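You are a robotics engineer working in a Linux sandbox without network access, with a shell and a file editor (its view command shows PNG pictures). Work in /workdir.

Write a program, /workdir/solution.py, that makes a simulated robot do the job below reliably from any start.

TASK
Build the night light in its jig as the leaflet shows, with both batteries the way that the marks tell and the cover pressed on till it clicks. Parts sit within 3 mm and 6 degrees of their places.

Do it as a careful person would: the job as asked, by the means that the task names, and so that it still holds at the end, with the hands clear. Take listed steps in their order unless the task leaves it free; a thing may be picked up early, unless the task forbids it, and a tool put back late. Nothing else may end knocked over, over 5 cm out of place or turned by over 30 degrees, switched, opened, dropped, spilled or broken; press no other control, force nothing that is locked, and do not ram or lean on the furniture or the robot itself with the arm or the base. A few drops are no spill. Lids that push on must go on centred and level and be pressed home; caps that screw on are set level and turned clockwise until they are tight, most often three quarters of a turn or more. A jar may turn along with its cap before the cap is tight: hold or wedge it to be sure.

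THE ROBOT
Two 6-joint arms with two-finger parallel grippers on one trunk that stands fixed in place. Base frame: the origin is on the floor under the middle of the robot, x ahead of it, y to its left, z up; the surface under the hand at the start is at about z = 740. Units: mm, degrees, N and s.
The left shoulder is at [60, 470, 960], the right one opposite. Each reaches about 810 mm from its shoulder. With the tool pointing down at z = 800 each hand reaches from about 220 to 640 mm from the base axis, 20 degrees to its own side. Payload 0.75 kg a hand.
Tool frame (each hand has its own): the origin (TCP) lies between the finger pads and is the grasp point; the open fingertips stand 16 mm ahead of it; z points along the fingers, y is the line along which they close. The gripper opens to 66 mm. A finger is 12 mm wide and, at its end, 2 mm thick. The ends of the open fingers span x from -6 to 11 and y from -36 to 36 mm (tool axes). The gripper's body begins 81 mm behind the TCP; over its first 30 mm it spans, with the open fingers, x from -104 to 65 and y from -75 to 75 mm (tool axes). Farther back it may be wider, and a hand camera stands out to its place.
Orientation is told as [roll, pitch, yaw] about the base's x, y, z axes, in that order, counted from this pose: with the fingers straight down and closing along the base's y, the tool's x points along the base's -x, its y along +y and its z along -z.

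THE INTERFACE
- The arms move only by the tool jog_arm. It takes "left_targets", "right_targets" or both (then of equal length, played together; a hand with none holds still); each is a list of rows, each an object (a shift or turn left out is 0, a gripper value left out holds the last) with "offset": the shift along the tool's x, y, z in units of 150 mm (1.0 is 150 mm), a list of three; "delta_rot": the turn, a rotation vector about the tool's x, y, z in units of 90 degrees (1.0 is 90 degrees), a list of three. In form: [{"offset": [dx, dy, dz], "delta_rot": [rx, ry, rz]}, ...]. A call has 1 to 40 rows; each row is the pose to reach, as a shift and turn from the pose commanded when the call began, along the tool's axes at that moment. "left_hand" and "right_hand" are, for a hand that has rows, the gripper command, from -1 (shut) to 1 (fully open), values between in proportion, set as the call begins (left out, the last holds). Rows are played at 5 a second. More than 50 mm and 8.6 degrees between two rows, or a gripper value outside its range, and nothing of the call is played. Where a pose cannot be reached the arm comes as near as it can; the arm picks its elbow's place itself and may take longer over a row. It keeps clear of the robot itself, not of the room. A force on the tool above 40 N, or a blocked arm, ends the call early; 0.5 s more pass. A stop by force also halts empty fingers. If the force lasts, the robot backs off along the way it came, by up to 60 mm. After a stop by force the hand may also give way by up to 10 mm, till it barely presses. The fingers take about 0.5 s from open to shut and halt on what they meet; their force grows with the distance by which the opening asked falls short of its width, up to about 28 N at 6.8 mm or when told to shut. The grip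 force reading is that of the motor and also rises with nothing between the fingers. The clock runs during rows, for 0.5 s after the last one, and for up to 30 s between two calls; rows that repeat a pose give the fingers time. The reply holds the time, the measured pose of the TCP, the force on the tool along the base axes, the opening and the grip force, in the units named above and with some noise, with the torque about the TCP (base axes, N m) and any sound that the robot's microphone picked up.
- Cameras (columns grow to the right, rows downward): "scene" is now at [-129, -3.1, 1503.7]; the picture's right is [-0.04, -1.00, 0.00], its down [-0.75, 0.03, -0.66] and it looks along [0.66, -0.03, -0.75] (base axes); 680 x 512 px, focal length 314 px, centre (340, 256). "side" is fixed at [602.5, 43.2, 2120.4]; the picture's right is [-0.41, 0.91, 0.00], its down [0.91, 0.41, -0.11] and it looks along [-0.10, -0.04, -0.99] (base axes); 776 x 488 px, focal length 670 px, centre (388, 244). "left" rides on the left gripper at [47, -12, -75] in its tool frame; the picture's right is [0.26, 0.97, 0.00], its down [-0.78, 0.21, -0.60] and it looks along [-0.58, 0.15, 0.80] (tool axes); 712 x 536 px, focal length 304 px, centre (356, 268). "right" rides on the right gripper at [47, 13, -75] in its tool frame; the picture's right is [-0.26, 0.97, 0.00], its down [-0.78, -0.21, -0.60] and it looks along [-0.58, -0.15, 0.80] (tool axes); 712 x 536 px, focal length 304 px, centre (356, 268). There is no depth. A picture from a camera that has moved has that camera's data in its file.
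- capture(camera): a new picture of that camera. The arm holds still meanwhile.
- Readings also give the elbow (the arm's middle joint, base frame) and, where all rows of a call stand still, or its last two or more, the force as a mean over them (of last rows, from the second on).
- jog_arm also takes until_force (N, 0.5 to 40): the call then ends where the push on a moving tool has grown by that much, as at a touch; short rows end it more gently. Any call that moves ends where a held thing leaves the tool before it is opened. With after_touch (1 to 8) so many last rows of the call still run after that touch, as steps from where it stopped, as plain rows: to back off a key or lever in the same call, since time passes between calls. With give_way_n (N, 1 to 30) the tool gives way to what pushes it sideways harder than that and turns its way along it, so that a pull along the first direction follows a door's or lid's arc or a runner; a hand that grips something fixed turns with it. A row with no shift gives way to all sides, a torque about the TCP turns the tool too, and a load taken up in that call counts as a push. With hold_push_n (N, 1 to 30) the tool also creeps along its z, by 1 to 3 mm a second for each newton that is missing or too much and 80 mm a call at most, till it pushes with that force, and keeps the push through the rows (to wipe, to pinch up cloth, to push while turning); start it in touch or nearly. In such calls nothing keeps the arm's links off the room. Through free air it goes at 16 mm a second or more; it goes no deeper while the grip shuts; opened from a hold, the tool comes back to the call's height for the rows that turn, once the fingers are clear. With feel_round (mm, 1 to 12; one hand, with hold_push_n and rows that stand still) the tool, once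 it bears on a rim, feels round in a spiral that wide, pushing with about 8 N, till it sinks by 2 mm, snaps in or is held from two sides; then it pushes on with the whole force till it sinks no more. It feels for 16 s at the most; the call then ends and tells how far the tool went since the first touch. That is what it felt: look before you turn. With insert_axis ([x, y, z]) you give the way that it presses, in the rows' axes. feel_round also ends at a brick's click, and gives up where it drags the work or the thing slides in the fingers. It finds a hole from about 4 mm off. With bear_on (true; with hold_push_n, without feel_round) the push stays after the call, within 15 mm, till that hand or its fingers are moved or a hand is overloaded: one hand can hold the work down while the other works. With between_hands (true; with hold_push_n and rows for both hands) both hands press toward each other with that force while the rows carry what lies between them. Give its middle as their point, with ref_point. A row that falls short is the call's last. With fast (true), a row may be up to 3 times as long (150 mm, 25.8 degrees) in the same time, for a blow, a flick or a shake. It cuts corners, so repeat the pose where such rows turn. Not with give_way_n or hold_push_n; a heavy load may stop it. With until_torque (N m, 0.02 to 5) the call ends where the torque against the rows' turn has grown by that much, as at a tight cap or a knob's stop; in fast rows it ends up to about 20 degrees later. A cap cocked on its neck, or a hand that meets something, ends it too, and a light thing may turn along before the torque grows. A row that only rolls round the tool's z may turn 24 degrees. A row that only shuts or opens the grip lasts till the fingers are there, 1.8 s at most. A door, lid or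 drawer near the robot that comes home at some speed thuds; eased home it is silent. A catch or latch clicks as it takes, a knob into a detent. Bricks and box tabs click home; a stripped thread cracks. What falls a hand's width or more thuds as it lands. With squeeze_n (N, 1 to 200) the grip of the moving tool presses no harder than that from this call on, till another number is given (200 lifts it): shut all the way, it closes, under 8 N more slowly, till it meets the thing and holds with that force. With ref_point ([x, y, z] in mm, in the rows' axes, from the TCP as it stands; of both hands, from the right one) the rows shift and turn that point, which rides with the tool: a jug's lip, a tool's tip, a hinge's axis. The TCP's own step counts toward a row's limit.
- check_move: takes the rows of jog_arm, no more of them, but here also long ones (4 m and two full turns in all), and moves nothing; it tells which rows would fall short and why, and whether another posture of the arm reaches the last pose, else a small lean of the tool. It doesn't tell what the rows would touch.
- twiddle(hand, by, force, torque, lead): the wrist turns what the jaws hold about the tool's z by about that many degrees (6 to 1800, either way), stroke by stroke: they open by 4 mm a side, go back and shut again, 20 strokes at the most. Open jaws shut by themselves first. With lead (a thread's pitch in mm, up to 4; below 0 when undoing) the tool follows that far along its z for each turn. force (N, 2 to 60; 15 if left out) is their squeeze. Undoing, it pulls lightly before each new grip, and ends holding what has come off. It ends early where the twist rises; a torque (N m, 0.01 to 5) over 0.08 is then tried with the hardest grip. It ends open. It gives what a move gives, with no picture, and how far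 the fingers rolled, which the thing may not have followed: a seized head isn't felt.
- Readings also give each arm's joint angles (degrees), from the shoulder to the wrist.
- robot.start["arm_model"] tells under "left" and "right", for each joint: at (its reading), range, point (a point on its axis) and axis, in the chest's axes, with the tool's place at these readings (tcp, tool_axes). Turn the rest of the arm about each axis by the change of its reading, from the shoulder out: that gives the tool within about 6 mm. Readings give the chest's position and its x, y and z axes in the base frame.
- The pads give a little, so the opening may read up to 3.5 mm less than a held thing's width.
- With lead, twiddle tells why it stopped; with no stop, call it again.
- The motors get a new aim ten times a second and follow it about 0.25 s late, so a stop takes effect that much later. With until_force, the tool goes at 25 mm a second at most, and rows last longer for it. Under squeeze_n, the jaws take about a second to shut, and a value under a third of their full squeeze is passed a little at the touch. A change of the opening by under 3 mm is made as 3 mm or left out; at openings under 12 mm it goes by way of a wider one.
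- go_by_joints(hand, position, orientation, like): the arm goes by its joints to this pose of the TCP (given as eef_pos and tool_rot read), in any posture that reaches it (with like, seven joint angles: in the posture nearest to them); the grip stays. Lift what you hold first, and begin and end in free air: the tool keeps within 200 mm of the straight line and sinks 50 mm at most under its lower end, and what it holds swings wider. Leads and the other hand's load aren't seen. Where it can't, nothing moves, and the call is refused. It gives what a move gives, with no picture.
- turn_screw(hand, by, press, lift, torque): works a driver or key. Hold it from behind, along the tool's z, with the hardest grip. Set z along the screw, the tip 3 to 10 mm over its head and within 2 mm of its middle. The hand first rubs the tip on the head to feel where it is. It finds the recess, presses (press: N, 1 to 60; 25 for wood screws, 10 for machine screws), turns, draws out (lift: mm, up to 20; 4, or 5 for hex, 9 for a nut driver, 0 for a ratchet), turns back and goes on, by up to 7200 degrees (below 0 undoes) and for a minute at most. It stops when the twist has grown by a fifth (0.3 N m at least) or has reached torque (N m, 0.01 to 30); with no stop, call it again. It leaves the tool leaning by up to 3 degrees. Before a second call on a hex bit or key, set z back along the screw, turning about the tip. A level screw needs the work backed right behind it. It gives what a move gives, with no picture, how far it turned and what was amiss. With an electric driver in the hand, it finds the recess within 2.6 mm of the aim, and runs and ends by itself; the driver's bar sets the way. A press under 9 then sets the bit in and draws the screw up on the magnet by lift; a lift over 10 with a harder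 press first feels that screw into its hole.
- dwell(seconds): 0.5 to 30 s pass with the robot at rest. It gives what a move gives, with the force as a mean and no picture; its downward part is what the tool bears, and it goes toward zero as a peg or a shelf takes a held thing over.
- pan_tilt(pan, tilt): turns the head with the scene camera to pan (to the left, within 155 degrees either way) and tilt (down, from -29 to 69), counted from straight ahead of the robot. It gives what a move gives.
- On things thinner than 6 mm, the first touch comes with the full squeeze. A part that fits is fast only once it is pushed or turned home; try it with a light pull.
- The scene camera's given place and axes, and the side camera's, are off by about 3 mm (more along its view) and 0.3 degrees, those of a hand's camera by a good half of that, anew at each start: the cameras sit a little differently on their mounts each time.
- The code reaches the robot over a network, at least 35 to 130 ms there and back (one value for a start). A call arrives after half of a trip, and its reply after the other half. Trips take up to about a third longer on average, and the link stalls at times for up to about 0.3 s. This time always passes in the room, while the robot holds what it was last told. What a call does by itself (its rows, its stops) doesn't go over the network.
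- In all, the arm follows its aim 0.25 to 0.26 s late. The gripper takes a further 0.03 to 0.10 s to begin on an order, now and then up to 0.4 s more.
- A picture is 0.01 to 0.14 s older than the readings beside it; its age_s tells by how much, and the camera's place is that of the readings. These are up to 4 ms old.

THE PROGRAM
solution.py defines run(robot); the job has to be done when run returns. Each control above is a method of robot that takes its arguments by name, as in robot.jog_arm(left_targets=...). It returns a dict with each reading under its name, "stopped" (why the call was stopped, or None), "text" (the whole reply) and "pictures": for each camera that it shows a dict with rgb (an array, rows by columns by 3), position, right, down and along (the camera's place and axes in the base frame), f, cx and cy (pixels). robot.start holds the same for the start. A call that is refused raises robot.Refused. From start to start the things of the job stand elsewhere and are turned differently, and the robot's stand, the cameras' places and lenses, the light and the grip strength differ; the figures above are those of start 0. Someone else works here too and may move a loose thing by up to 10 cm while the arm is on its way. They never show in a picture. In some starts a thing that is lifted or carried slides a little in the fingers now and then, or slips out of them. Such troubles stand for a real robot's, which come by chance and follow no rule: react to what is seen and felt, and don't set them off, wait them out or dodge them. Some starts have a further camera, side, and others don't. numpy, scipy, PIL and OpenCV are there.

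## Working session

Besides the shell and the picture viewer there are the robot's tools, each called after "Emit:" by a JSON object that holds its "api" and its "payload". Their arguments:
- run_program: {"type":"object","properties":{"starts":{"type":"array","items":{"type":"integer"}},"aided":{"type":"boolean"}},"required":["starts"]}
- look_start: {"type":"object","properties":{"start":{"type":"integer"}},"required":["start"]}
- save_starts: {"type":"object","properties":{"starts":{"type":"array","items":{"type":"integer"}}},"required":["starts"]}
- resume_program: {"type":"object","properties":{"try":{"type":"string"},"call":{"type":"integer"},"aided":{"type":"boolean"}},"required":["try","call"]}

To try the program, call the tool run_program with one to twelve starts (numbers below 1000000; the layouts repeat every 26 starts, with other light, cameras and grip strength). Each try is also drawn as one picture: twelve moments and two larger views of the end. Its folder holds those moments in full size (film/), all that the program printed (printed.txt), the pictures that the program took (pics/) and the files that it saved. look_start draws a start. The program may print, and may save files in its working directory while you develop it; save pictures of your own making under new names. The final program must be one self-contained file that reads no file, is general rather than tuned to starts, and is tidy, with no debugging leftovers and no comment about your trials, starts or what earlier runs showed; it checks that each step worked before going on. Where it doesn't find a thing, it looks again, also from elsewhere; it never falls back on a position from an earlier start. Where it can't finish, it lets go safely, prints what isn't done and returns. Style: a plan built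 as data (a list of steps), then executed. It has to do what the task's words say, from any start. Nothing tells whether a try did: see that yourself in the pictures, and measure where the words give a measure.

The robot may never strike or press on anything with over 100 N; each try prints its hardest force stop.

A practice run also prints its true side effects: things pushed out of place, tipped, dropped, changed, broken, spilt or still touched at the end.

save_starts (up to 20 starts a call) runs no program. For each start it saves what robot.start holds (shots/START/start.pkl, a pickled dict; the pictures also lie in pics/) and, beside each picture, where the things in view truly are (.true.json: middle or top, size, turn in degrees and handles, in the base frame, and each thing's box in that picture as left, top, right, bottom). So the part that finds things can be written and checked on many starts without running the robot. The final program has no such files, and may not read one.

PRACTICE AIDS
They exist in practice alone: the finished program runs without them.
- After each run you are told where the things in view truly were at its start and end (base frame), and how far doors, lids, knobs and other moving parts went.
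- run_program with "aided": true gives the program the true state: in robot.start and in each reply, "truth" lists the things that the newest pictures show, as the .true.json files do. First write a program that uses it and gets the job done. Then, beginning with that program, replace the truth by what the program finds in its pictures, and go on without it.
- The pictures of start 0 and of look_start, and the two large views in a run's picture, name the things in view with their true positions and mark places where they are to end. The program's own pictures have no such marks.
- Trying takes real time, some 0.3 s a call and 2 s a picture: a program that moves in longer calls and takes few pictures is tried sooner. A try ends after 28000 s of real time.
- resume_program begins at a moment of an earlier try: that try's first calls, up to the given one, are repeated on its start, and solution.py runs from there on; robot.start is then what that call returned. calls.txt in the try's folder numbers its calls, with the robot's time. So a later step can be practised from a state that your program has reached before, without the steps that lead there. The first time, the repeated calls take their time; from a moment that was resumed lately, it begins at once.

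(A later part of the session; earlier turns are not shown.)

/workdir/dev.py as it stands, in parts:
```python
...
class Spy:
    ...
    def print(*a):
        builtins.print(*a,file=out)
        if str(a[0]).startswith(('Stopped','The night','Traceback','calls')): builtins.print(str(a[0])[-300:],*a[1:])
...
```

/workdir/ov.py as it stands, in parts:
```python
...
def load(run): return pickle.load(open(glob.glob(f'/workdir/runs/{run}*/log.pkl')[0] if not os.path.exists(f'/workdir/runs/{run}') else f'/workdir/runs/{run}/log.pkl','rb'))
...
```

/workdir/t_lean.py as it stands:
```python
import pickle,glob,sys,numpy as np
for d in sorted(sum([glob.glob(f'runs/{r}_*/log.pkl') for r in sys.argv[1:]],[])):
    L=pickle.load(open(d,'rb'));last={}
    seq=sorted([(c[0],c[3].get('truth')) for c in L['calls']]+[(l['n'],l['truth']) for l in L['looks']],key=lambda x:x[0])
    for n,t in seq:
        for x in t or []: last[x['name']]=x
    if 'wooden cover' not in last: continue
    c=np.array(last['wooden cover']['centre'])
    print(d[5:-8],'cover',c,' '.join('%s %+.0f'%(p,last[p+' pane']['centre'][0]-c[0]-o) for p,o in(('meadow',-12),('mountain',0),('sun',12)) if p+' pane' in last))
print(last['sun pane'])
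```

Emit:
{"api": "run_program", "payload": {"starts": [156,158,159,160,161,163,164,165,166,167,169,170], "aided": true}}

```text
start 156: the program ran to its end; ended at 477 s after 293 calls; force stops 0; side effects: none; picture: runs/053_start156/film.png
truly, at the start (base frame, mm): light bar middle [550.0, 260.0, 759.0], turned -90.0 degrees; meadow pane middle [485.0, -250.0, 776.0], turned -90.0 degrees; mountain pane middle [550.0, -250.0, 795.0], turned -90.0 degrees; sun pane middle [615.0, -250.0, 814.0], turned -90.0 degrees; battery middle [443.0, 81.0, 747.0], turned 162.0 degrees; battery middle [453.0, 10.0, 747.0], turned -8.0 degrees; wooden cover middle [620.0, 260.0, 769.0], turned -89.0 degrees; night light chassis middle [540.0, 0.0, 764.0], turned -90.0 degrees
truly, at the end (base frame, mm): light bar middle [540.0, 0.0, 777.0], turned -90.0 degrees; meadow pane middle [528.0, 0.0, 815.0], turned -90.0 degrees; mountain pane middle [540.0, 1.0, 834.0], turned -90.0 degrees; sun pane middle [552.0, 0.0, 852.0], turned -90.0 degrees; battery middle [540.0, 29.0, 765.0], turned -90.0 degrees; battery middle [540.0, -29.0, 765.0], turned -89.0 degrees; wooden cover middle [540.0, 0.0, 775.0], turned -90.0 degrees
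The night light is built.
calls 293 pictures 109 real 678 cpu 32 MB 269

start 158: the program ran to its end; ended at 546 s after 315 calls; force stops 0; side effects: none; picture: runs/053_start158/film.png
truly, at the start (base frame, mm): light bar middle [550.0, 260.0, 759.0], turned -90.0 degrees; meadow pane middle [485.0, -250.0, 776.0], turned -90.0 degrees; mountain pane middle [550.0, -250.0, 795.0], turned -90.0 degrees; sun pane middle [615.0, -250.0, 814.0], turned -90.0 degrees; battery middle [532.0, 146.0, 747.0], turned 170.0 degrees; battery middle [478.0, 407.0, 747.0], turned -132.0 degrees; wooden cover middle [654.0, 302.0, 769.0], turned -111.0 degrees; night light chassis middle [540.0, 0.0, 764.0], turned -90.0 degrees
truly, at the end (base frame, mm): light bar middle [541.0, 1.0, 777.0], turned -90.0 degrees; meadow pane middle [529.0, 0.0, 815.0], turned -90.0 degrees; mountain pane middle [541.0, 1.0, 834.0], turned -90.0 degrees; sun pane middle [552.0, 1.0, 852.0], turned -90.0 degrees; battery middle [540.0, -29.0, 765.0], turned -90.0 degrees; battery middle [540.0, 29.0, 765.0], turned -90.0 degrees; wooden cover middle [540.0, 0.0, 775.0], turned -90.0 degrees
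The night light is built.
calls 315 pictures 115 real 780 cpu 40 MB 275

start 159: the program ran to its end; ended at 651 s after 374 calls; force stops 0; side effects: none; picture: runs/053_start159/film.png
truly, at the start (base frame, mm): light bar middle [550.0, 160.0, 759.0], turned -90.0 degrees; meadow pane middle [485.0, -350.0, 776.0], turned -90.0 degrees; mountain pane middle [550.0, -350.0, 795.0], turned -90.0 degrees; sun pane middle [615.0, -350.0, 814.0], turned -90.0 degrees; battery middle [423.0, 218.0, 752.0], turned -3.0 degrees; battery middle [365.0, -81.0, 747.0], turned 43.0 degrees; wooden cover middle [680.0, 274.0, 765.0], turned -27.0 degrees; night light chassis middle [540.0, -100.0, 764.0], turned -90.0 degrees
truly, at the end (base frame, mm): light bar middle [540.0, -99.0, 777.0], turned -90.0 degrees; meadow pane middle [528.0, -99.0, 815.0], turned -90.0 degrees; mountain pane middle [540.0, -100.0, 834.0], turned -90.0 degrees; sun pane middle [552.0, -99.0, 852.0], turned -90.0 degrees; battery middle [540.0, -71.0, 765.0], turned -91.0 degrees; wooden cover middle [540.0, -100.0, 775.0], turned 90.0 degrees
The night light is built.
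calls 374 pictures 130 real 912 cpu 55 MB 324

start 160: the program ran to its end; ended at 744 s after 460 calls; force stops 0; side effects: none; picture: runs/053_start160/film.png
truly, at the start (base frame, mm): light bar middle [550.0, 260.0, 759.0], turned -90.0 degrees; meadow pane middle [485.0, -250.0, 776.0], turned -90.0 degrees; mountain pane middle [550.0, -250.0, 795.0], turned -90.0 degrees; sun pane middle [615.0, -250.0, 814.0], turned -90.0 degrees; battery middle [406.0, 96.0, 747.0], turned 153.0 degrees; battery middle [681.0, 96.0, 747.0], turned 64.0 degrees; wooden cover middle [620.0, 260.0, 769.0], turned -90.0 degrees; night light chassis middle [540.0, 0.0, 764.0], turned -90.0 degrees
truly, at the end (base frame, mm): light bar middle [540.0, 0.0, 777.0], turned -90.0 degrees; meadow pane middle [528.0, 1.0, 815.0], turned -90.0 degrees; mountain pane middle [540.0, 0.0, 834.0], turned -90.0 degrees; sun pane middle [552.0, 0.0, 852.0], turned -90.0 degrees; battery middle [540.0, 29.0, 765.0], turned -90.0 degrees; battery middle [540.0, -29.0, 766.0], turned -91.0 degrees; wooden cover middle [540.0, 0.0, 775.0], turned 90.0 degrees
The night light is built.
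calls 460 pictures 168 real 1063 cpu 56 MB 277

start 161: the program ran to its end; ended at 588 s after 331 calls; force stops 0; side effects: none; picture: runs/053_start161/film.png
truly, at the start (base frame, mm): light bar middle [550.0, 160.0, 759.0], turned -90.0 degrees; meadow pane middle [485.0, -350.0, 776.0], turned -90.0 degrees; mountain pane middle [550.0, -350.0, 795.0], turned -90.0 degrees; sun pane middle [615.0, -350.0, 814.0], turned -90.0 degrees; battery middle [406.0, -64.0, 747.0], turned 127.0 degrees; battery middle [362.0, 58.0, 747.0], turned -51.0 degrees; wooden cover middle [711.0, 208.0, 766.0], turned 144.0 degrees
truly, at the end (base frame, mm): light bar middle [540.0, -99.0, 777.0], turned -90.0 degrees; meadow pane middle [529.0, -99.0, 815.0], turned -90.0 degrees; mountain pane middle [540.0, -99.0, 834.0], turned -90.0 degrees; sun pane middle [552.0, -99.0, 852.0], turned -90.0 degrees; battery middle [540.0, -129.0, 765.0], turned -90.0 degrees; battery middle [540.0, -71.0, 765.0], turned -90.0 degrees; wooden cover middle [540.0, -100.0, 775.0], turned -90.0 degrees
The night light is built.
calls 331 pictures 117 real 832 cpu 52 MB 311

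start 163: the program ran to its end; ended at 652 s after 382 calls; force stops 0; side effects: none; picture: runs/053_start163/film.png
truly, at the start (base frame, mm): light bar middle [550.0, 160.0, 759.0], turned -90.0 degrees; meadow pane middle [485.0, -350.0, 776.0], turned -90.0 degrees; mountain pane middle [550.0, -350.0, 795.0], turned -90.0 degrees; sun pane middle [615.0, -350.0, 814.0], turned -90.0 degrees; battery middle [372.0, -186.0, 747.0], turned -10.0 degrees; battery middle [477.0, -41.0, 747.0], turned 113.0 degrees; wooden cover middle [386.0, 92.0, 766.0], turned -25.0 degrees; night light chassis middle [540.0, -100.0, 764.0], turned -90.0 degrees
truly, at the end (base frame, mm): light bar middle [540.0, -100.0, 777.0], turned -90.0 degrees; meadow pane middle [528.0, -99.0, 815.0], turned -90.0 degrees; mountain pane middle [540.0, -99.0, 834.0], turned -90.0 degrees; sun pane middle [552.0, -99.0, 852.0], turned -90.0 degrees; battery middle [540.0, -129.0, 765.0], turned -90.0 degrees; battery middle [540.0, -71.0, 765.0], turned -90.0 degrees; wooden cover middle [540.0, -100.0, 775.0], turned 90.0 degrees
The night light is built.
calls 382 pictures 135 real 946 cpu 49 MB 329

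start 164: the program ran to its end; ended at 666 s after 382 calls; force stops 0; side effects: none; picture: runs/053_start164/film.png
truly, at the start (base frame, mm): light bar middle [600.0, 210.0, 759.0], turned -90.0 degrees; meadow pane middle [535.0, -300.0, 776.0], turned -90.0 degrees; mountain pane middle [600.0, -300.0, 795.0], turned -90.0 degrees; sun pane middle [665.0, -300.0, 814.0], turned -90.0 degrees; battery middle [412.0, 53.0, 747.0], turned 42.0 degrees; battery middle [437.0, -106.0, 747.0], turned 114.0 degrees; wooden cover middle [470.0, 224.0, 767.0], turned -81.0 degrees; night light chassis middle [590.0, -50.0, 764.0], turned -90.0 degrees
truly, at the end (base frame, mm): light bar middle [590.0, -50.0, 777.0], turned -90.0 degrees; meadow pane middle [577.0, -51.0, 815.0], turned -90.0 degrees; mountain pane middle [589.0, -50.0, 834.0], turned -90.0 degrees; sun pane middle [601.0, -50.0, 852.0], turned -90.0 degrees; battery middle [590.0, -21.0, 766.0], turned -90.0 degrees; battery middle [590.0, -79.0, 765.0], turned -89.0 degrees; wooden cover middle [590.0, -50.0, 775.0], turned 90.0 degrees
The night light is built.
calls 382 pictures 134 real 945 cpu 67 MB 318

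start 165: the program ran to its end; ended at 501 s after 312 calls; force stops 0; side effects: none; picture: runs/053_start165/film.png
truly, at the start (base frame, mm): light bar middle [550.0, 260.0, 759.0], turned -90.0 degrees; meadow pane middle [485.0, -250.0, 776.0], turned -90.0 degrees; mountain pane middle [550.0, -250.0, 795.0], turned -90.0 degrees; sun pane middle [615.0, -250.0, 814.0], turned -90.0 degrees; battery middle [422.0, 299.0, 752.0], turned -12.0 degrees; battery middle [449.0, -38.0, 747.0], turned 36.0 degrees; wooden cover middle [666.0, 341.0, 766.0], turned 100.0 degrees; night light chassis middle [540.0, 0.0, 764.0], turned -90.0 degrees
truly, at the end (base frame, mm): light bar middle [540.0, 0.0, 777.0], turned -90.0 degrees; meadow pane middle [527.0, -1.0, 815.0], turned -90.0 degrees; mountain pane middle [539.0, -1.0, 834.0], turned -90.0 degrees; sun pane middle [552.0, 0.0, 852.0], turned -90.0 degrees; battery middle [540.0, 28.0, 765.0], turned -89.0 degrees; battery middle [540.0, -30.0, 766.0], turned -90.0 degrees; wooden cover middle [540.0, -1.0, 775.0], turned 90.0 degrees
The night light is built.
calls 312 pictures 116 real 749 cpu 34 MB 271

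start 166: the program ran to its end; ended at 647 s after 357 calls; force stops 0; side effects: none; picture: runs/053_start166/film.png
truly, at the start (base frame, mm): light bar middle [550.0, 260.0, 759.0], turned -90.0 degrees; meadow pane middle [485.0, -250.0, 776.0], turned -90.0 degrees; mountain pane middle [550.0, -250.0, 795.0], turned -90.0 degrees; sun pane middle [615.0, -250.0, 814.0], turned -90.0 degrees; battery middle [441.0, 36.0, 747.0], turned 23.0 degrees; battery middle [420.0, 221.0, 752.0], turned -5.0 degrees; wooden cover middle [618.0, 288.0, 769.0], turned 96.0 degrees; night light chassis middle [540.0, 0.0, 764.0], turned -90.0 degrees
truly, at the end (base frame, mm): light bar middle [541.0, 1.0, 777.0], turned -90.0 degrees; meadow pane middle [528.0, 1.0, 815.0], turned -90.0 degrees; mountain pane middle [540.0, 0.0, 834.0], turned -90.0 degrees; sun pane middle [553.0, 0.0, 852.0], turned -90.0 degrees; battery middle [540.0, -29.0, 765.0], turned -90.0 degrees; battery middle [540.0, 29.0, 766.0], turned -89.0 degrees; wooden cover middle [540.0, 0.0, 775.0], turned 90.0 degrees
The night light is built.
calls 357 pictures 126 real 979 cpu 60 MB 318

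start 167: the program ran to its end; ended at 536 s after 299 calls; force stops 0; side effects: none; picture: runs/053_start167/film.png
truly, at the start (base frame, mm): light bar middle [550.0, 260.0, 759.0], turned -90.0 degrees; meadow pane middle [485.0, -250.0, 776.0], turned -90.0 degrees; mountain pane middle [550.0, -250.0, 795.0], turned -90.0 degrees; sun pane middle [615.0, -250.0, 814.0], turned -90.0 degrees; battery middle [385.0, 226.0, 747.0], turned 133.0 degrees; battery middle [487.0, -14.0, 747.0], turned 94.0 degrees; wooden cover middle [404.0, 104.0, 766.0], turned 43.0 degrees; night light chassis middle [540.0, 0.0, 764.0], turned -90.0 degrees
truly, at the end (base frame, mm): light bar middle [541.0, 0.0, 777.0], turned -90.0 degrees; meadow pane middle [529.0, 0.0, 815.0], turned -90.0 degrees; mountain pane middle [540.0, -1.0, 834.0], turned -90.0 degrees; sun pane middle [552.0, 0.0, 852.0], turned -90.0 degrees; battery middle [540.0, 29.0, 765.0], turned -90.0 degrees; battery middle [540.0, -29.0, 765.0], turned -90.0 degrees; wooden cover middle [540.0, 0.0, 775.0], turned -90.0 degrees
The night light is built.
calls 299 pictures 110 real 760 cpu 37 MB 271

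start 169: the program ran to its end; ended at 526 s after 316 calls; force stops 0; side effects: none; picture: runs/053_start169/film.png
truly, at the start (base frame, mm): light bar middle [550.0, 310.0, 759.0], turned -90.0 degrees; meadow pane middle [485.0, -200.0, 776.0], turned -90.0 degrees; mountain pane middle [550.0, -200.0, 795.0], turned -90.0 degrees; sun pane middle [615.0, -200.0, 814.0], turned -90.0 degrees; battery middle [367.0, 121.0, 747.0], turned -22.0 degrees; battery middle [503.0, 353.0, 755.0], turned 98.0 degrees; wooden cover middle [620.0, 310.0, 769.0], turned -90.0 degrees; night light chassis middle [540.0, 50.0, 764.0], turned -90.0 degrees
truly, at the end (base frame, mm): light bar middle [540.0, 49.0, 777.0], turned -90.0 degrees; meadow pane middle [528.0, 50.0, 815.0], turned -90.0 degrees; mountain pane middle [540.0, 50.0, 834.0], turned -90.0 degrees; sun pane middle [552.0, 50.0, 852.0], turned -90.0 degrees; battery middle [540.0, 21.0, 765.0], turned -90.0 degrees; battery middle [540.0, 79.0, 765.0], turned -89.0 degrees; wooden cover middle [540.0, 50.0, 775.0], turned -90.0 degrees
The night light is built.
calls 316 pictures 117 real 781 cpu 35 MB 278

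start 170: the program ran to its end; ended at 594 s after 340 calls; force stops 0; side effects: none; picture: runs/053_start170/film.png
truly, at the start (base frame, mm): light bar middle [600.0, 210.0, 759.0], turned -90.0 degrees; meadow pane middle [535.0, -300.0, 776.0], turned -90.0 degrees; mountain pane middle [600.0, -300.0, 795.0], turned -90.0 degrees; sun pane middle [665.0, -300.0, 814.0], turned -90.0 degrees; battery middle [446.0, -53.0, 747.0], turned 100.0 degrees; battery middle [662.0, 211.0, 755.0], turned -12.0 degrees; wooden cover middle [454.0, 207.0, 766.0], turned 73.0 degrees
truly, at the end (base frame, mm): light bar middle [590.0, -50.0, 777.0], turned -90.0 degrees; meadow pane middle [578.0, -50.0, 815.0], turned -90.0 degrees; mountain pane middle [590.0, -49.0, 834.0], turned -90.0 degrees; sun pane middle [602.0, -49.0, 852.0], turned -90.0 degrees; battery middle [590.0, -79.0, 766.0], turned -90.0 degrees; battery middle [590.0, -21.0, 765.0], turned -91.0 degrees; wooden cover middle [590.0, -50.0, 775.0], turned 90.0 degrees
The night light is built.
calls 340 pictures 119 real 878 cpu 58 MB 315
```

```bash
cd /workdir && ./sm.sh 053 && python t_lean.py 053; grep -n "battery" runs/053_start159/dev.txt | grep -v '~' | head -30
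```

```text
053_start156 [firs] L5r6. push+ [seco] L5. push- push+ [ligh] L5. [cove] L1. push+ [mead] R1. [moun] R2. [sun] R1. [withdraw] | OK 
053_start158 [firs] L1. push+ [seco] L3e>rest R2. push+ [ligh] L0. [cove] L4r4>rest L0. push+ [mead] R1. [moun] R2. [sun] R2. [withdraw] | OK 
053_start159 [firs] L0>rest R0. push+ [seco] R0. push- push- push- [ligh] L1>rest R1. [cove] L1>rest R0. push+ [mead] R1r2. [moun] R1. [sun] R0. [withdraw] | OK 
053_start160 [firs] L3. push+ [seco] L0>rest L19er-6>rest R1.. push+ [ligh] L1. [cove] R1. push+ [mead] R1. [moun] R2. [sun] R1.. UP UP UP UP UP UP UP UP [withdraw] | OK 
053_start161 [firs] R2r6 [seco] R0. push+ [ligh] L1>rest R1. [cove] L1>rest R0. push+ [mead] R0r2. [moun] R1. [sun] R0... [withdraw] | OK 
053_start163 [firs] R4r-12. push- push- push- [seco] R0. push- push- push- [ligh] L1>rest R1. [cove] L0>rest R0. push+ [mead] R0r2. [moun] R1. [sun] R0. [withdraw] | OK 
053_start164 [firs] L0>rest R7. push+ [seco] R3. push- push+ [ligh] L1>rest R8. [cove] L0>rest R5r4. push+ [mead] R2. [moun] R3... [sun] R16r6. UP [withdraw] | OK 
053_start165 [firs] L5r12. push+ [seco] R1>rest R1. push+ [ligh] L1. [cove] L7r4. push+ [mead] R1. [moun] R2.... [sun] R1. [withdraw] | OK 
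053_start166 [firs] L2r6 {#30 the first battery is not where it was} s1 L3r-6 [seco] L5. push- push+ [ligh] L1>rest R3. [cove] L1. push+ [mead] R1.. [moun] R2.. [sun] R1.... [withdraw] | OK 
053_start167 [firs] L2. push+ [seco] R4e>rest R2 [ligh] L1. [cove] L1. push+ [mead] R1. [moun] R2.. [sun] R2. [withdraw] | OK 
053_start169 [firs] L1. push+ [seco] L3r6. push- push- push- [ligh] L3r3. [cove] L0. push+ [mead] R2. [moun] R3.. [sun] R3. [withdraw] | OK 
053_start170 [firs] srch(9 first battery True) L15. push- push+ [seco] R8r-12. push+ [ligh] L1>rest R9. [cove] R9. push- push+ [mead] R2. [moun] R3. [sun] R16r6. [withdraw] | OK 
053_start156 cover [540.   0. 775.] meadow +0 mountain +0 sun +0
053_start158 cover [540.   0. 775.] meadow +1 mountain +1 sun +0
053_start159 cover [ 540. -100.  775.] meadow +0 mountain +0 sun +0
053_start160 cover [540.   0. 775.] meadow +0 mountain +0 sun +0
053_start161 cover [ 540. -100.  775.] meadow +1 mountain +0 sun +0
053_start163 cover [ 540. -100.  775.] meadow +0 mountain +0 sun +0
053_start164 cover [590. -50. 775.] meadow -1 mountain -1 sun -1
053_start165 cover [540.  -1. 775.] meadow -1 mountain -1 sun +0
053_start166 cover [540.   0. 775.] meadow +0 mountain +0 sun +1
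053_start167 cover [540.   0. 775.] meadow +1 mountain +0 sun +0
053_start169 cover [540.  50. 775.] meadow +0 mountain +0 sun +0
053_start170 cover [590. -50. 775.] meadow +0 mountain +0 sun +0
{'name': 'sun pane', 'centre': [602.0, -49.0, 852.0], 'size': [120.0, 3.0, 136.0], 'yaw': -90.0, 'tilt': 0, 'foot_top_z': [785.0, 920.0]}
24:== 4 seat first battery #24
32:   plan first battery left w14/25 cost 0.3 along -0 z -4 lean -6 cam up roll 0 REST [340.   0.] -60 (1 s)
60:   plan first battery right w14/25 cost 0.9 along -2 z -3 lean -24 cam up roll 0  (0 s)
105:== 5 seat second battery #80
109:    ?26 second battery True 0.67 of 46 s0.7 / 0.92 of 45 s0.8 moved [-0.   0.6 -0.3 -0.   0.1 -0.1] vs truth [-0.1  3.1 -0.1] 0.2
111:   plan second battery right w14/25 cost 0.7 along -0 z -4 lean -6 cam up roll 0  (0 s)
116:    ?27 second battery True 0.69 of 61 s0.5 / 0.92 of 58 s0.5 moved [ 0.4  0.1 -0.3 -0.  -0.1 -0.2] vs truth [ 0.   3.5 -0.1] 0.1
```

```bash
cd /workdir && cat src/b_things.py && cat t_far3.py
```

```text
# ---------------------------------------------------------------- the things of the job
# Each has x along its length, -y to its front and z up from its underside (a battery: from its axis).

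TABLE_TOP = 740.0
WORK_AREA = (250, 900, -520, 560)


@dataclass
class Kind:
    solids: list            # what the cameras see
    hull: list              # what the arms keep clear of
    signs: tuple = ()       # for the search: (paint, whether it is there, points)
    yaws: tuple = ()        # the turns that the search tries
    pitch: float = 8.0      # the search's grid
    blur: float = 0.0       # detail finer than this is averaged for the search
    level: float = 0.0      # its usual height over the table
    holds: tuple = ()       # where the fingertips may go: (x, y, z, turn about z, width, cost)
    margins: tuple = ()     # how much wider than that the fingers may open: (mm, cost)
    slants: tuple = ()      # how the hand may be rolled against it for a whole carry: (degrees, cost)
    picks: tuple = ()       # how the hand may be turned against it at a pick: (poses, costs)
    puts: tuple = ()        # how it may be turned against its seat at a put
    two_ended: bool = True  # whether it is the same when turned end for end
    echoes: tuple = ()      # shifts that lay most of its pattern on itself
    sight: tuple = (0.35, 1, -0.75)  # the way from the right in which the other hand watches it go into its seat
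    entry: float = 0.0      # how far over its seat it first meets the guides
    caught: float = 0.0     # how far over its seat the guides surely have it
    astray: float = 3.5     # how far beside its seat they surely don't
    berth: float = 3.0      # how far the fingers had best keep from its neighbours
    headroom: float = 0.0   # the rise that frees it from its seat, and the open fingers from it
    standoff: float = 0.0   # how far behind its seat it arrives, to be clear of its neighbour
    touches: tuple = ()     # like holds: where the fingertips may press it home or stand it upright
    tilts: tuple = ()       # like picks: how the hand may be turned for that
    forces: tuple = ()      # the forces to press it home with, through the grip and then with the fingertips


def grid(xs, ys, z):
    return np.array(list(product(xs, ys, [z])), float)


def around(length, width, z):
    """Points on the four sides of a rectangle."""
    shares = np.linspace(-0.4, 0.4, 4)
    return np.vstack([grid(shares * length, (-width / 2, width / 2), z),
                      grid((-length / 2, length / 2), shares * width, z)])


def either_way(angles):
    return [(0, 0.0)] + [(sign * angle, cost) for angle, cost in angles for sign in (-1, 1)]


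def stances(rolls=(), ends=((0, 0.0),), pivot=0.0, edge=0.0):
    """Turns end for end, and rolls about the length at the height pivot, each as (degrees, cost).

    They lift the part so that a point which lies edge to its side does not sink.
    """
    poses, costs = [], []
    for (end, end_cost), (roll, roll_cost) in product(ends, either_way(rolls)):
        poses.append(placed(0, 0, pivot + edge * np.sin(np.radians(abs(roll))), end) @ swing(0, roll) @ frame(-pivot * Z))
        costs.append(end_cost + roll_cost)
    return np.array(poses), np.array(costs)


def jig_kind():
    rim = [box(0, side * 36.73, 209.5, 16.25, 0, 12, "wood") for side in (-1, 1)]
    rim += [box(side * 95.13, 0, 19.25, 57.2, 0, 12, "wood") for side in (-1, 1)]
    chassis = [box(0, 0, 157, 43, 4, 18, "black")]
    chassis += [prism(circle(x, 0, radius), 2, 18, top, "black")
                for x in (-68, 68) for radius, top in ((5, 33), (1.9, 41.5))]
    chassis += [box(x, 0, 5.5, 13, 18, 29, "unknown", False) for x in (-57.8, 0, 57.8)]
    chassis += [box(x, y, 6, 3, 18, 25, "black", False) for x in (-48, -10, 10, 48) for y in (-8.8, 8.8)]
    signs = (("black", True, grid(np.linspace(-72, 72, 8), (-19, 19), 15)),
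             ("wood", True, around(190, 74, 12)), ("wood", False, around(236, 116, 6)))
    return Kind(rim + [box(0, 0, 171, 57.2, 4, 12, "black")] + chassis,
                [box(0, 0, 210, 90, 0, 12, "wood")] + chassis, signs, FACING_ROBOT, 5)


def tray_kind():
    board = [box(0, 0, 199.5, 229.4, 0, 8, "wood")]
    fittings = [box(x, 0, 8, 40, 8, 16, "wood", False) for x in (-40, 40)]
    fittings += [box(x, y, 6, 4, 8, 13, "wood", False) for x in (-63, -26, 26, 63) for y in (-84, -65)]
    signs = (("wood", True, around(180, 210, 8)), ("wood", False, around(222, 254, 4)))
    return Kind(board + fittings, board + fittings, signs, FACING_ROBOT, 6)


def rack_kind():
    board = [box(0, 0, 140, 179.5, 0, 17.7, "wood")]
    front, side = range(-50, 51, 25), range(-70, 71, 35)
    signs = (("wood", True, np.vstack([grid((-64, 64), side, 18), grid(front, (-90,), 5), grid(front, (-90,), 11)])),
             ("wood", False, np.vstack([grid((-85, 85), side, 6), grid(front, (-92, -96), 0)])),
             ("black", False, grid((-40, 0, 40), (-40, 0, 40), 18)))
    return Kind(board, board, signs, FACING_ROBOT, 6)


def leaflet_kind():
    def on_sheet(points):
        return np.array([(u, 0.446 * v, 0.895 * v) for u, v in points])
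    stand = [prism([(-4, 0), (130, 270), (140, 270), (196, 0)], 0, -213, 213, "unknown", False)]
    ink = [(-170, 234), (-135, 222), (-100, 210), (-20, 222), (25, 208), (135, 210), (-150, 148), (-115, 138),
           (0, 120), (0, 152), (135, 120), (135, 148), (-133, 32), (-133, 62), (-15, 44), (18, 30), (3, 75),
           (85, 48), (135, 48), (185, 48)]
    blank = [(u, v) for u in (-186, -82, -50, 52, 88, 184) for v in (118, 150)]
    blank += [(u, v) for u in (-180, -90, -50, 52) for v in (30, 60)] + [(u, 290) for u in (20, 100, 180)]
    return Kind(stand, stand, (("paper", False, on_sheet(ink)), ("paper", True, on_sheet(blank))), FACING_ROBOT)


def battery_kind():
    solids = [prism(circle(0, 0, 7, 24), 0, -25, 9, "cell"), prism(circle(0, 0, 7, 24), 0, 9, 24, "white"),
              prism(circle(0, 0, 6.4), 0, -25.02, -24.98, "unknown", False)]
    signs = (("moss", True, grid(np.linspace(-21, 5, 7), (-2, 2), 3)),
             ("moss", False, np.vstack([grid((-18, -8, 2), (-13, 13), 0), grid((-33, 17), (-3, 3), 0)])))
    holds = [(x, 0, z, 0, 14, (x / 9) ** 2 + cost) for x in range(-16, 17, 4) for z, cost in ((-4.8, 0), (-3, 1.5))]
    holds += [(0, y, z, 90, 50, 3 + abs(y) / 4 + cost) for y in (-3, 0, 3) for z, cost in ((-4.8, 0), (-3, 0.5))]
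    rolls = ((6, 0.3), (12, 1.0), (18, 3), (25, 8), (33, 14))
    return Kind(solids, [prism(circle(0, 0, 7.1, 16), 0, -25, 25, "cell")], signs, tuple(range(0, 360, 10)), 2.5,
                level=7, holds=holds, margins=((11, 0), (6, 1.5)), picks=stances(rolls, edge=2),
                puts=stances(rolls, edge=7), two_ended=False, entry=11, caught=8, headroom=30,
                touches=[(x, 0, 6.5, 0, 5, (x / 6) ** 2) for x in (-8, -4, 0, 4, 8)], tilts=stances(rolls, edge=2),
                forces=((6, 11), (8, 14, 22, 30)))


def bar_kind():
    body = [box(0, 0, 152, 36, 0, 7, "metal")]
    face = [mark(0, 0, 112.5, 32.2, 7, "white")]
    face += [mark((i - 3.5) * 13.72 - 0.4, j * 10.88, 8.1, 5.4, 7.03, "led") for i in range(8) for j in (-1, 0, 1)]
    face += [prism(circle(x, 0, 2.8), 2, 6.98, 7.02, "unknown") for x in (-68, 68)]
    signs = (("glow", True, grid(np.linspace(-46, 46, 7), (-7, 7), 7)), ("steel", True, grid((-66, 66), (-9, 0, 9), 7)),
             ("glow", False, around(134, 50, 7)))
    holds = [(x, 0, z, 0, 36, (x / 32) ** 2 + cost) for x in range(-56, 57, 8) for z, cost in ((-2, 0), (1.5, 0.5), (3.7, 20))]
    return Kind(body + face, body, signs, tuple(range(-180, 0, 6)), 4, blur=3.5, level=14, holds=holds,
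                margins=((11, 0), (6, 1)), slants=((3, 1), (6, 5), (10, 12)), picks=stances(),
                puts=stances(((2, 2), (4, 9)), ((0, 0), (180, 3)), edge=18), echoes=(13.72 * X, 10.88 * Y),
                entry=9, caught=4, headroom=28)


def cover_kind():
    body = [box(0, 0, 170, 56, 0, 42.4, "brown")]
    slots = [mark(0, y, 91.7, 4, 42.4, "slot") for y in (-12, 0, 12)]
    signs = (("walnut", True, np.vstack([grid(np.linspace(-78, 78, 5), (-21, 21), z) for z in (4, 39)])),
             ("walnut", False, np.vstack([around(236, 130, 22), around(210, 104, 22)])))
    holds = [(x, 0, z, 0, 56, (x / 36) ** 2 + cost) for x in range(-72, 73, 12) for z, cost in ((20, 0), (27, 0.7), (34, 3))]
    touches = [(x, 0, 42.4, yaw, 12 / np.cos(np.radians(yaw)) - 1, (x / 15) ** 2 + cost)
               for x in range(-30, 31, 10) for yaw, cost in either_way(((22, 0.5), (45, 1.5)))]
    return Kind(body + slots, body, signs, tuple(range(0, 180, 6)), 6, level=3, holds=holds, margins=((10, 0),),
                slants=((4, 1.5), (8, 6), (13, 12), (18, 20), (23, 32)), picks=stances(),
                puts=stances(((2, 2), (4, 9)), ((0, 0), (180, 0)), edge=28), echoes=(12 * Y,),
                entry=4.2, caught=3.2, headroom=48, touches=touches, tilts=stances(),
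                forces=((10, 17, 24, 30), (16, 24, 30, 30)))


def upturned(kind, solids, slopes, **changes):
    """A part that has fallen on its face. Where the arm allows, it is put down on one end so that it tips right way up."""
    half, _, height = kind.hull[0].corners.max(0)
    puts = [(placed(0, 0, 0, end) @ frame(-half * X) @ swing(1, -slope) @ frame((half, 0, height)) @ swing(0, 180), slope / 5)
            for end, slope in product((0, 180), slopes)] + [(swing(2, end), 60) for end in (0, 180)]
    return replace(kind, solids=solids, echoes=(), puts=tuple(map(np.array, zip(*puts))), **changes)


def upturned_bar_kind():
    solids = [box(0, 0, 152, 36, 0, 7, "unknown", False), mark(0, 0, 152, 36, 7.02, "zinc")]
    solids += [prism(circle(x, 0, 2.3), 2, 7, 7.08, "unknown") for x in (-68, 68)]
    signs = (("zinc", True, grid(np.linspace(-66, 66, 9), (-9, 0, 9), 7)), ("zinc", False, around(184, 64, 4)))
    return upturned(bar_kind(), solids, (50, 60, 70), signs=signs, blur=0, level=0)


def upturned_cover_kind():
    cover = cover_kind()
    return upturned(cover, cover.hull + [mark(0, 0, 158, 44, 42.4, "hollow")], (44, 52, 60))


def toppled_cover_kind():
    """The cover on its side. Where the arm allows, it is put down on a long edge so that it tips onto a face."""
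    body = [box(0, 0, 170, 42.4, 0, 56, "brown")]
    holds = [(x, 0, 45, 0, 42.4, (x / 36) ** 2) for x in range(-72, 73, 12)]
    puts = stances(((58, -50), (66, -55)), ((0, 60), (180, 60)), edge=21.2)
    return replace(cover_kind(), solids=body, hull=body, holds=holds, margins=((16, 0), (10, 1)), echoes=(), puts=puts)


def pane_kind(top_edge, paint):
    """A pane from its upper outline, counted from the shoulders over its tab."""
    top_edge = np.array(top_edge, float) + [0, TAB_DEPTH]
    solids = [prism(np.vstack([[[60, TAB_DEPTH], [-60, TAB_DEPTH]], top_edge]), 1, -1.5, 1.5, paint),
              prism([(-45, 0), (45, 0), (45, TAB_DEPTH), (-45, TAB_DEPTH)], 1, -1.5, 1.5, paint)]
    holds = [(x, 0, np.interp(x, *top_edge.T) - depth, 0, 3, (x / 30) ** 2 + (40 - depth) / 25)
             for x in range(-50, 51, 10) for depth in (16, 24, 32, 40) if np.interp(x, *top_edge.T) - depth > 22]
    crest = top_edge[:, 1].max() - 14
    return Kind(solids, solids, holds=holds, margins=((42, 0), (30, 1), (17, 3)), picks=stances(((2, 0.5), (4, 2), (6, 8)), pivot=6),
                puts=stances(((2, 2), (4, 8))), two_ended=False, sight=(1, 1, -0.8),
                entry=TAB_DEPTH, caught=7, astray=6, berth=9, headroom=50, standoff=10,
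                touches=[(x, 0, crest, 0, 34, (x / 10) ** 2) for x in (-12, -6, 0, 6, 12)],
                tilts=stances(((4, 0.5), (8, 2), (12, 5)), pivot=crest))


FACING_ROBOT = tuple(range(-126, -53, 3))
TAB_DEPTH = 12.0
BAYS = (-29, 29)
MARK_REACH, MARK_SIDE = 17.8, 14.7
BATTERIES = ("first battery", "second battery")
PANES = ("meadow pane", "mountain pane", "sun pane")
FIXTURES = ("jig", "tray", "rack")
FALLEN = {"light bar": ("upturned light bar",), "cover": ("upturned cover", "toppled cover")}
RACK_SLOTS = [placed(0, y, 17.7 - TAB_DEPTH) for y in (-65, 0, 65)]
ROOM = [box(600, 0, 1200, 1800, TABLE_TOP - 30, TABLE_TOP, "table", False),
        box(0, 0, 380, 1100, 0, 835, "unknown", False)]


def make_kinds():
    arc = np.radians(np.linspace(180, 0, 25))
    return {"jig": jig_kind(), "tray": tray_kind(), "rack": rack_kind(), "leaflet": leaflet_kind(),
            "light bar": bar_kind(), "upturned light bar": upturned_bar_kind(),
            "cover": cover_kind(), "upturned cover": upturned_cover_kind(), "toppled cover": toppled_cover_kind(),
            **dict.fromkeys(BATTERIES, battery_kind()),
            "meadow pane": pane_kind([(x, 48.1 - 16.3 * (x / 60) ** 2) for x in range(-60, 61, 12)], "green"),
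            "mountain pane": pane_kind([(-60, 42.5), (-14, 81.2), (0, 86.1), (14, 81.2), (60, 42.5)], "blue"),
            "sun pane": pane_kind(np.c_[60 * np.cos(arc), 64.2 + 60 * np.sin(arc)], "yellow")}
from offline import *
s,arms,b,k,e,p,(jx,jy)=setup(1011)
name='first battery'
for n in ('second battery','cover'): b.forget(n)
u=unit(np.array([721.,-156,0]))
kind=k[name]
holds=[(x,0,z,yaw,w,abs(yaw)/10+c) for x in(-19,-14,14,19) for z,c in((-4,0),(-1.5,2)) for yaw,w in((0,30),(25,38),(-25,38),(45,48),(-45,48),(55,56),(-55,56))]
holds+=[(0,y,z,yaw,66,3+c) for y in (-4,0,4) for z,c in((-4,0),(-1.5,2)) for yaw in(70,80,90,100,110)]
grips,gaps,_,costs=grips_of(holds,slants=((6,0.5),(12,2),(18,5)))
print(len(grips))
for leeway in (0,0.25):
 for a in range(-90,1,15):
    last=None
    for r in range(720,770,4):
        P=placed(*(np.array([60,470,747])+r*u),-12+a);b.put(name,P,FIXED)
        leg=p.leg('left',name,P,stances(),grips,gaps,gaps,p.obstacles(),leeway=leeway)
        f=p.cheapest('left',name,[leg],costs)
        if not f: break
        g=grips[f[1]]
        last=(r,round(f[0]),apply(g,[3,0,16]),gaps[f[1]],np.round(g[:3,1],2),np.round(joints_for('left',P@g)))
    print(leeway,a,last)
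```

```bash
cd /workdir && python - <<'P'
import pickle
L=pickle.load(open('runs/053_start159/log.pkl','rb'))
seen=[]
for i,l in enumerate(L['looks']):
    t=[(x['centre'],x['yaw']) for x in (l['truth'] or []) if 'battery' in x['name']]
    if i>24 and i%6==0: print(i,l['n'],t)
P
sed -n 105,175p runs/053_start159/dev.txt | grep -v '~' | cut -c1-200
```

```text
30 98 [([541.0, -71.0, 765.0], -91.0), ([539.0, -130.0, 798.0], -90.0)]
36 110 [([541.0, -71.0, 765.0], -91.0), ([541.0, -129.0, 767.0], -90.0)]
42 133 [([541.0, -71.0, 765.0], -91.0), ([541.0, -129.0, 765.0], -90.0)]
48 150 [([541.0, -71.0, 765.0], -91.0), ([541.0, -129.0, 765.0], -90.0)]
54 175 [([541.0, -71.0, 765.0], -91.0), ([541.0, -129.0, 765.0], -90.0)]
60 191 [([541.0, -71.0, 765.0], -91.0), ([541.0, -129.0, 765.0], -90.0)]
66 203 [([540.0, -71.0, 765.0], -90.0), ([541.0, -129.0, 765.0], -90.0)]
72 227 [([540.0, -71.0, 765.0], -90.0), ([541.0, -129.0, 765.0], -90.0)]
78 246 [([540.0, -71.0, 765.0], -90.0), ([541.0, -129.0, 765.0], -90.0)]
84 264 [([541.0, -71.0, 765.0], -91.0), ([541.0, -129.0, 765.0], -90.0)]
90 282 [([541.0, -71.0, 765.0], -91.0), ([541.0, -129.0, 765.0], -90.0)]
96 295 [([540.0, -71.0, 765.0], -91.0), ([540.0, -129.0, 765.0], -90.0)]
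102 307 [([540.0, -71.0, 765.0], -91.0), ([540.0, -129.0, 765.0], -90.0)]
108 323 [([540.0, -71.0, 765.0], -91.0), ([540.0, -129.0, 765.0], -90.0)]
114 337 [([540.0, -71.0, 765.0], -91.0), ([540.0, -129.0, 765.0], -90.0)]
120 356 [([540.0, -71.0, 765.0], -91.0), ([540.0, -129.0, 765.0], -90.0)]
126 369 [([540.0, -71.0, 765.0], -91.0), ([540.0, -129.0, 765.0], -90.0)]
== 5 seat second battery #80
 - locate #80
 look 26 (#83) right
    ?26 second battery True 0.67 of 46 s0.7 / 0.92 of 45 s0.8 moved [-0.   0.6 -0.3 -0.   0.1 -0.1] vs truth [-0.1  3.1 -0.1] 0.2
   plan second battery right w14/25 cost 0.7 along -0 z -4 lean -6 cam up roll 0  (0 s)
 - pick #83
 look 27 (#87) right
    ?27 second battery True 0.69 of 61 s0.5 / 0.92 of 58 s0.5 moved [ 0.4  0.1 -0.3 -0.  -0.1 -0.2] vs truth [ 0.   3.5 -0.1] 0.1
 look 28 (#89) right
 look 29 (#91) right
   gap 12.6 F 32.6 off plan [-0.1  0.  -0.2  0.  -0.2 -0. ]
 - insert #95
   misfit 29 over 31.3 beside 0.4 [ 0.4 -0.3 31.3  0.   0.1 -0. ] vs truth [ 0.6  4.8 -0.8] 0.3
 look 30 (#98) left
 look 31 (#99) right
 look 32 (#101) left
 look 33 (#102) right
 look 34 (#104) left
 look 35 (#105) right
   peck [-0.6  0.7  0.4  0.3  0.1  0. ]
 look 36 (#110) left
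 look 37 (#111) right
   misfit 37 over 0.2 beside 1.0 [-0.5  0.9  0.1  0.1  0.3 -0.2] vs truth [-0.9  5.5 -0. ] 0.2
   pushed (6, 11) False moved [-0.2  0.5 -1.4]
 - release #114
 - locate #116
 look 38 (#117) left
 look 39 (#118) right
   misfit 39 over -0.5 beside 1.2 [-0.8  0.8 -0.9  0.2  0.8 -0.3] vs truth [-1.   5.8  0. ] 0.1
   misfit 39 over -0.5 beside 1.2 [-0.8  0.8 -0.9  0.2  0.8 -0.3] vs truth [-1.   5.8  0. ] 0.1
 - press #118
 look 40 (#121) right
 look 41 (#123) right
   pushed (8, 14, 22, 30) False moved [ 0.3 -0.2 -0.3]
 - locate #132
 look 42 (#133) left
 look 43 (#134) right
   misfit 43 over -0.3 beside 1.1 [-0.7  0.9 -0.7  0.2  0.9  0. ] vs truth [-1.   5.7  0.2] 0.4
   misfit 43 over -0.3 beside 1.1 [-0.7  0.9 -0.7  0.2  0.9  0. ] vs truth [-1.   5.7  0.2] 0.4
 - press #134
```

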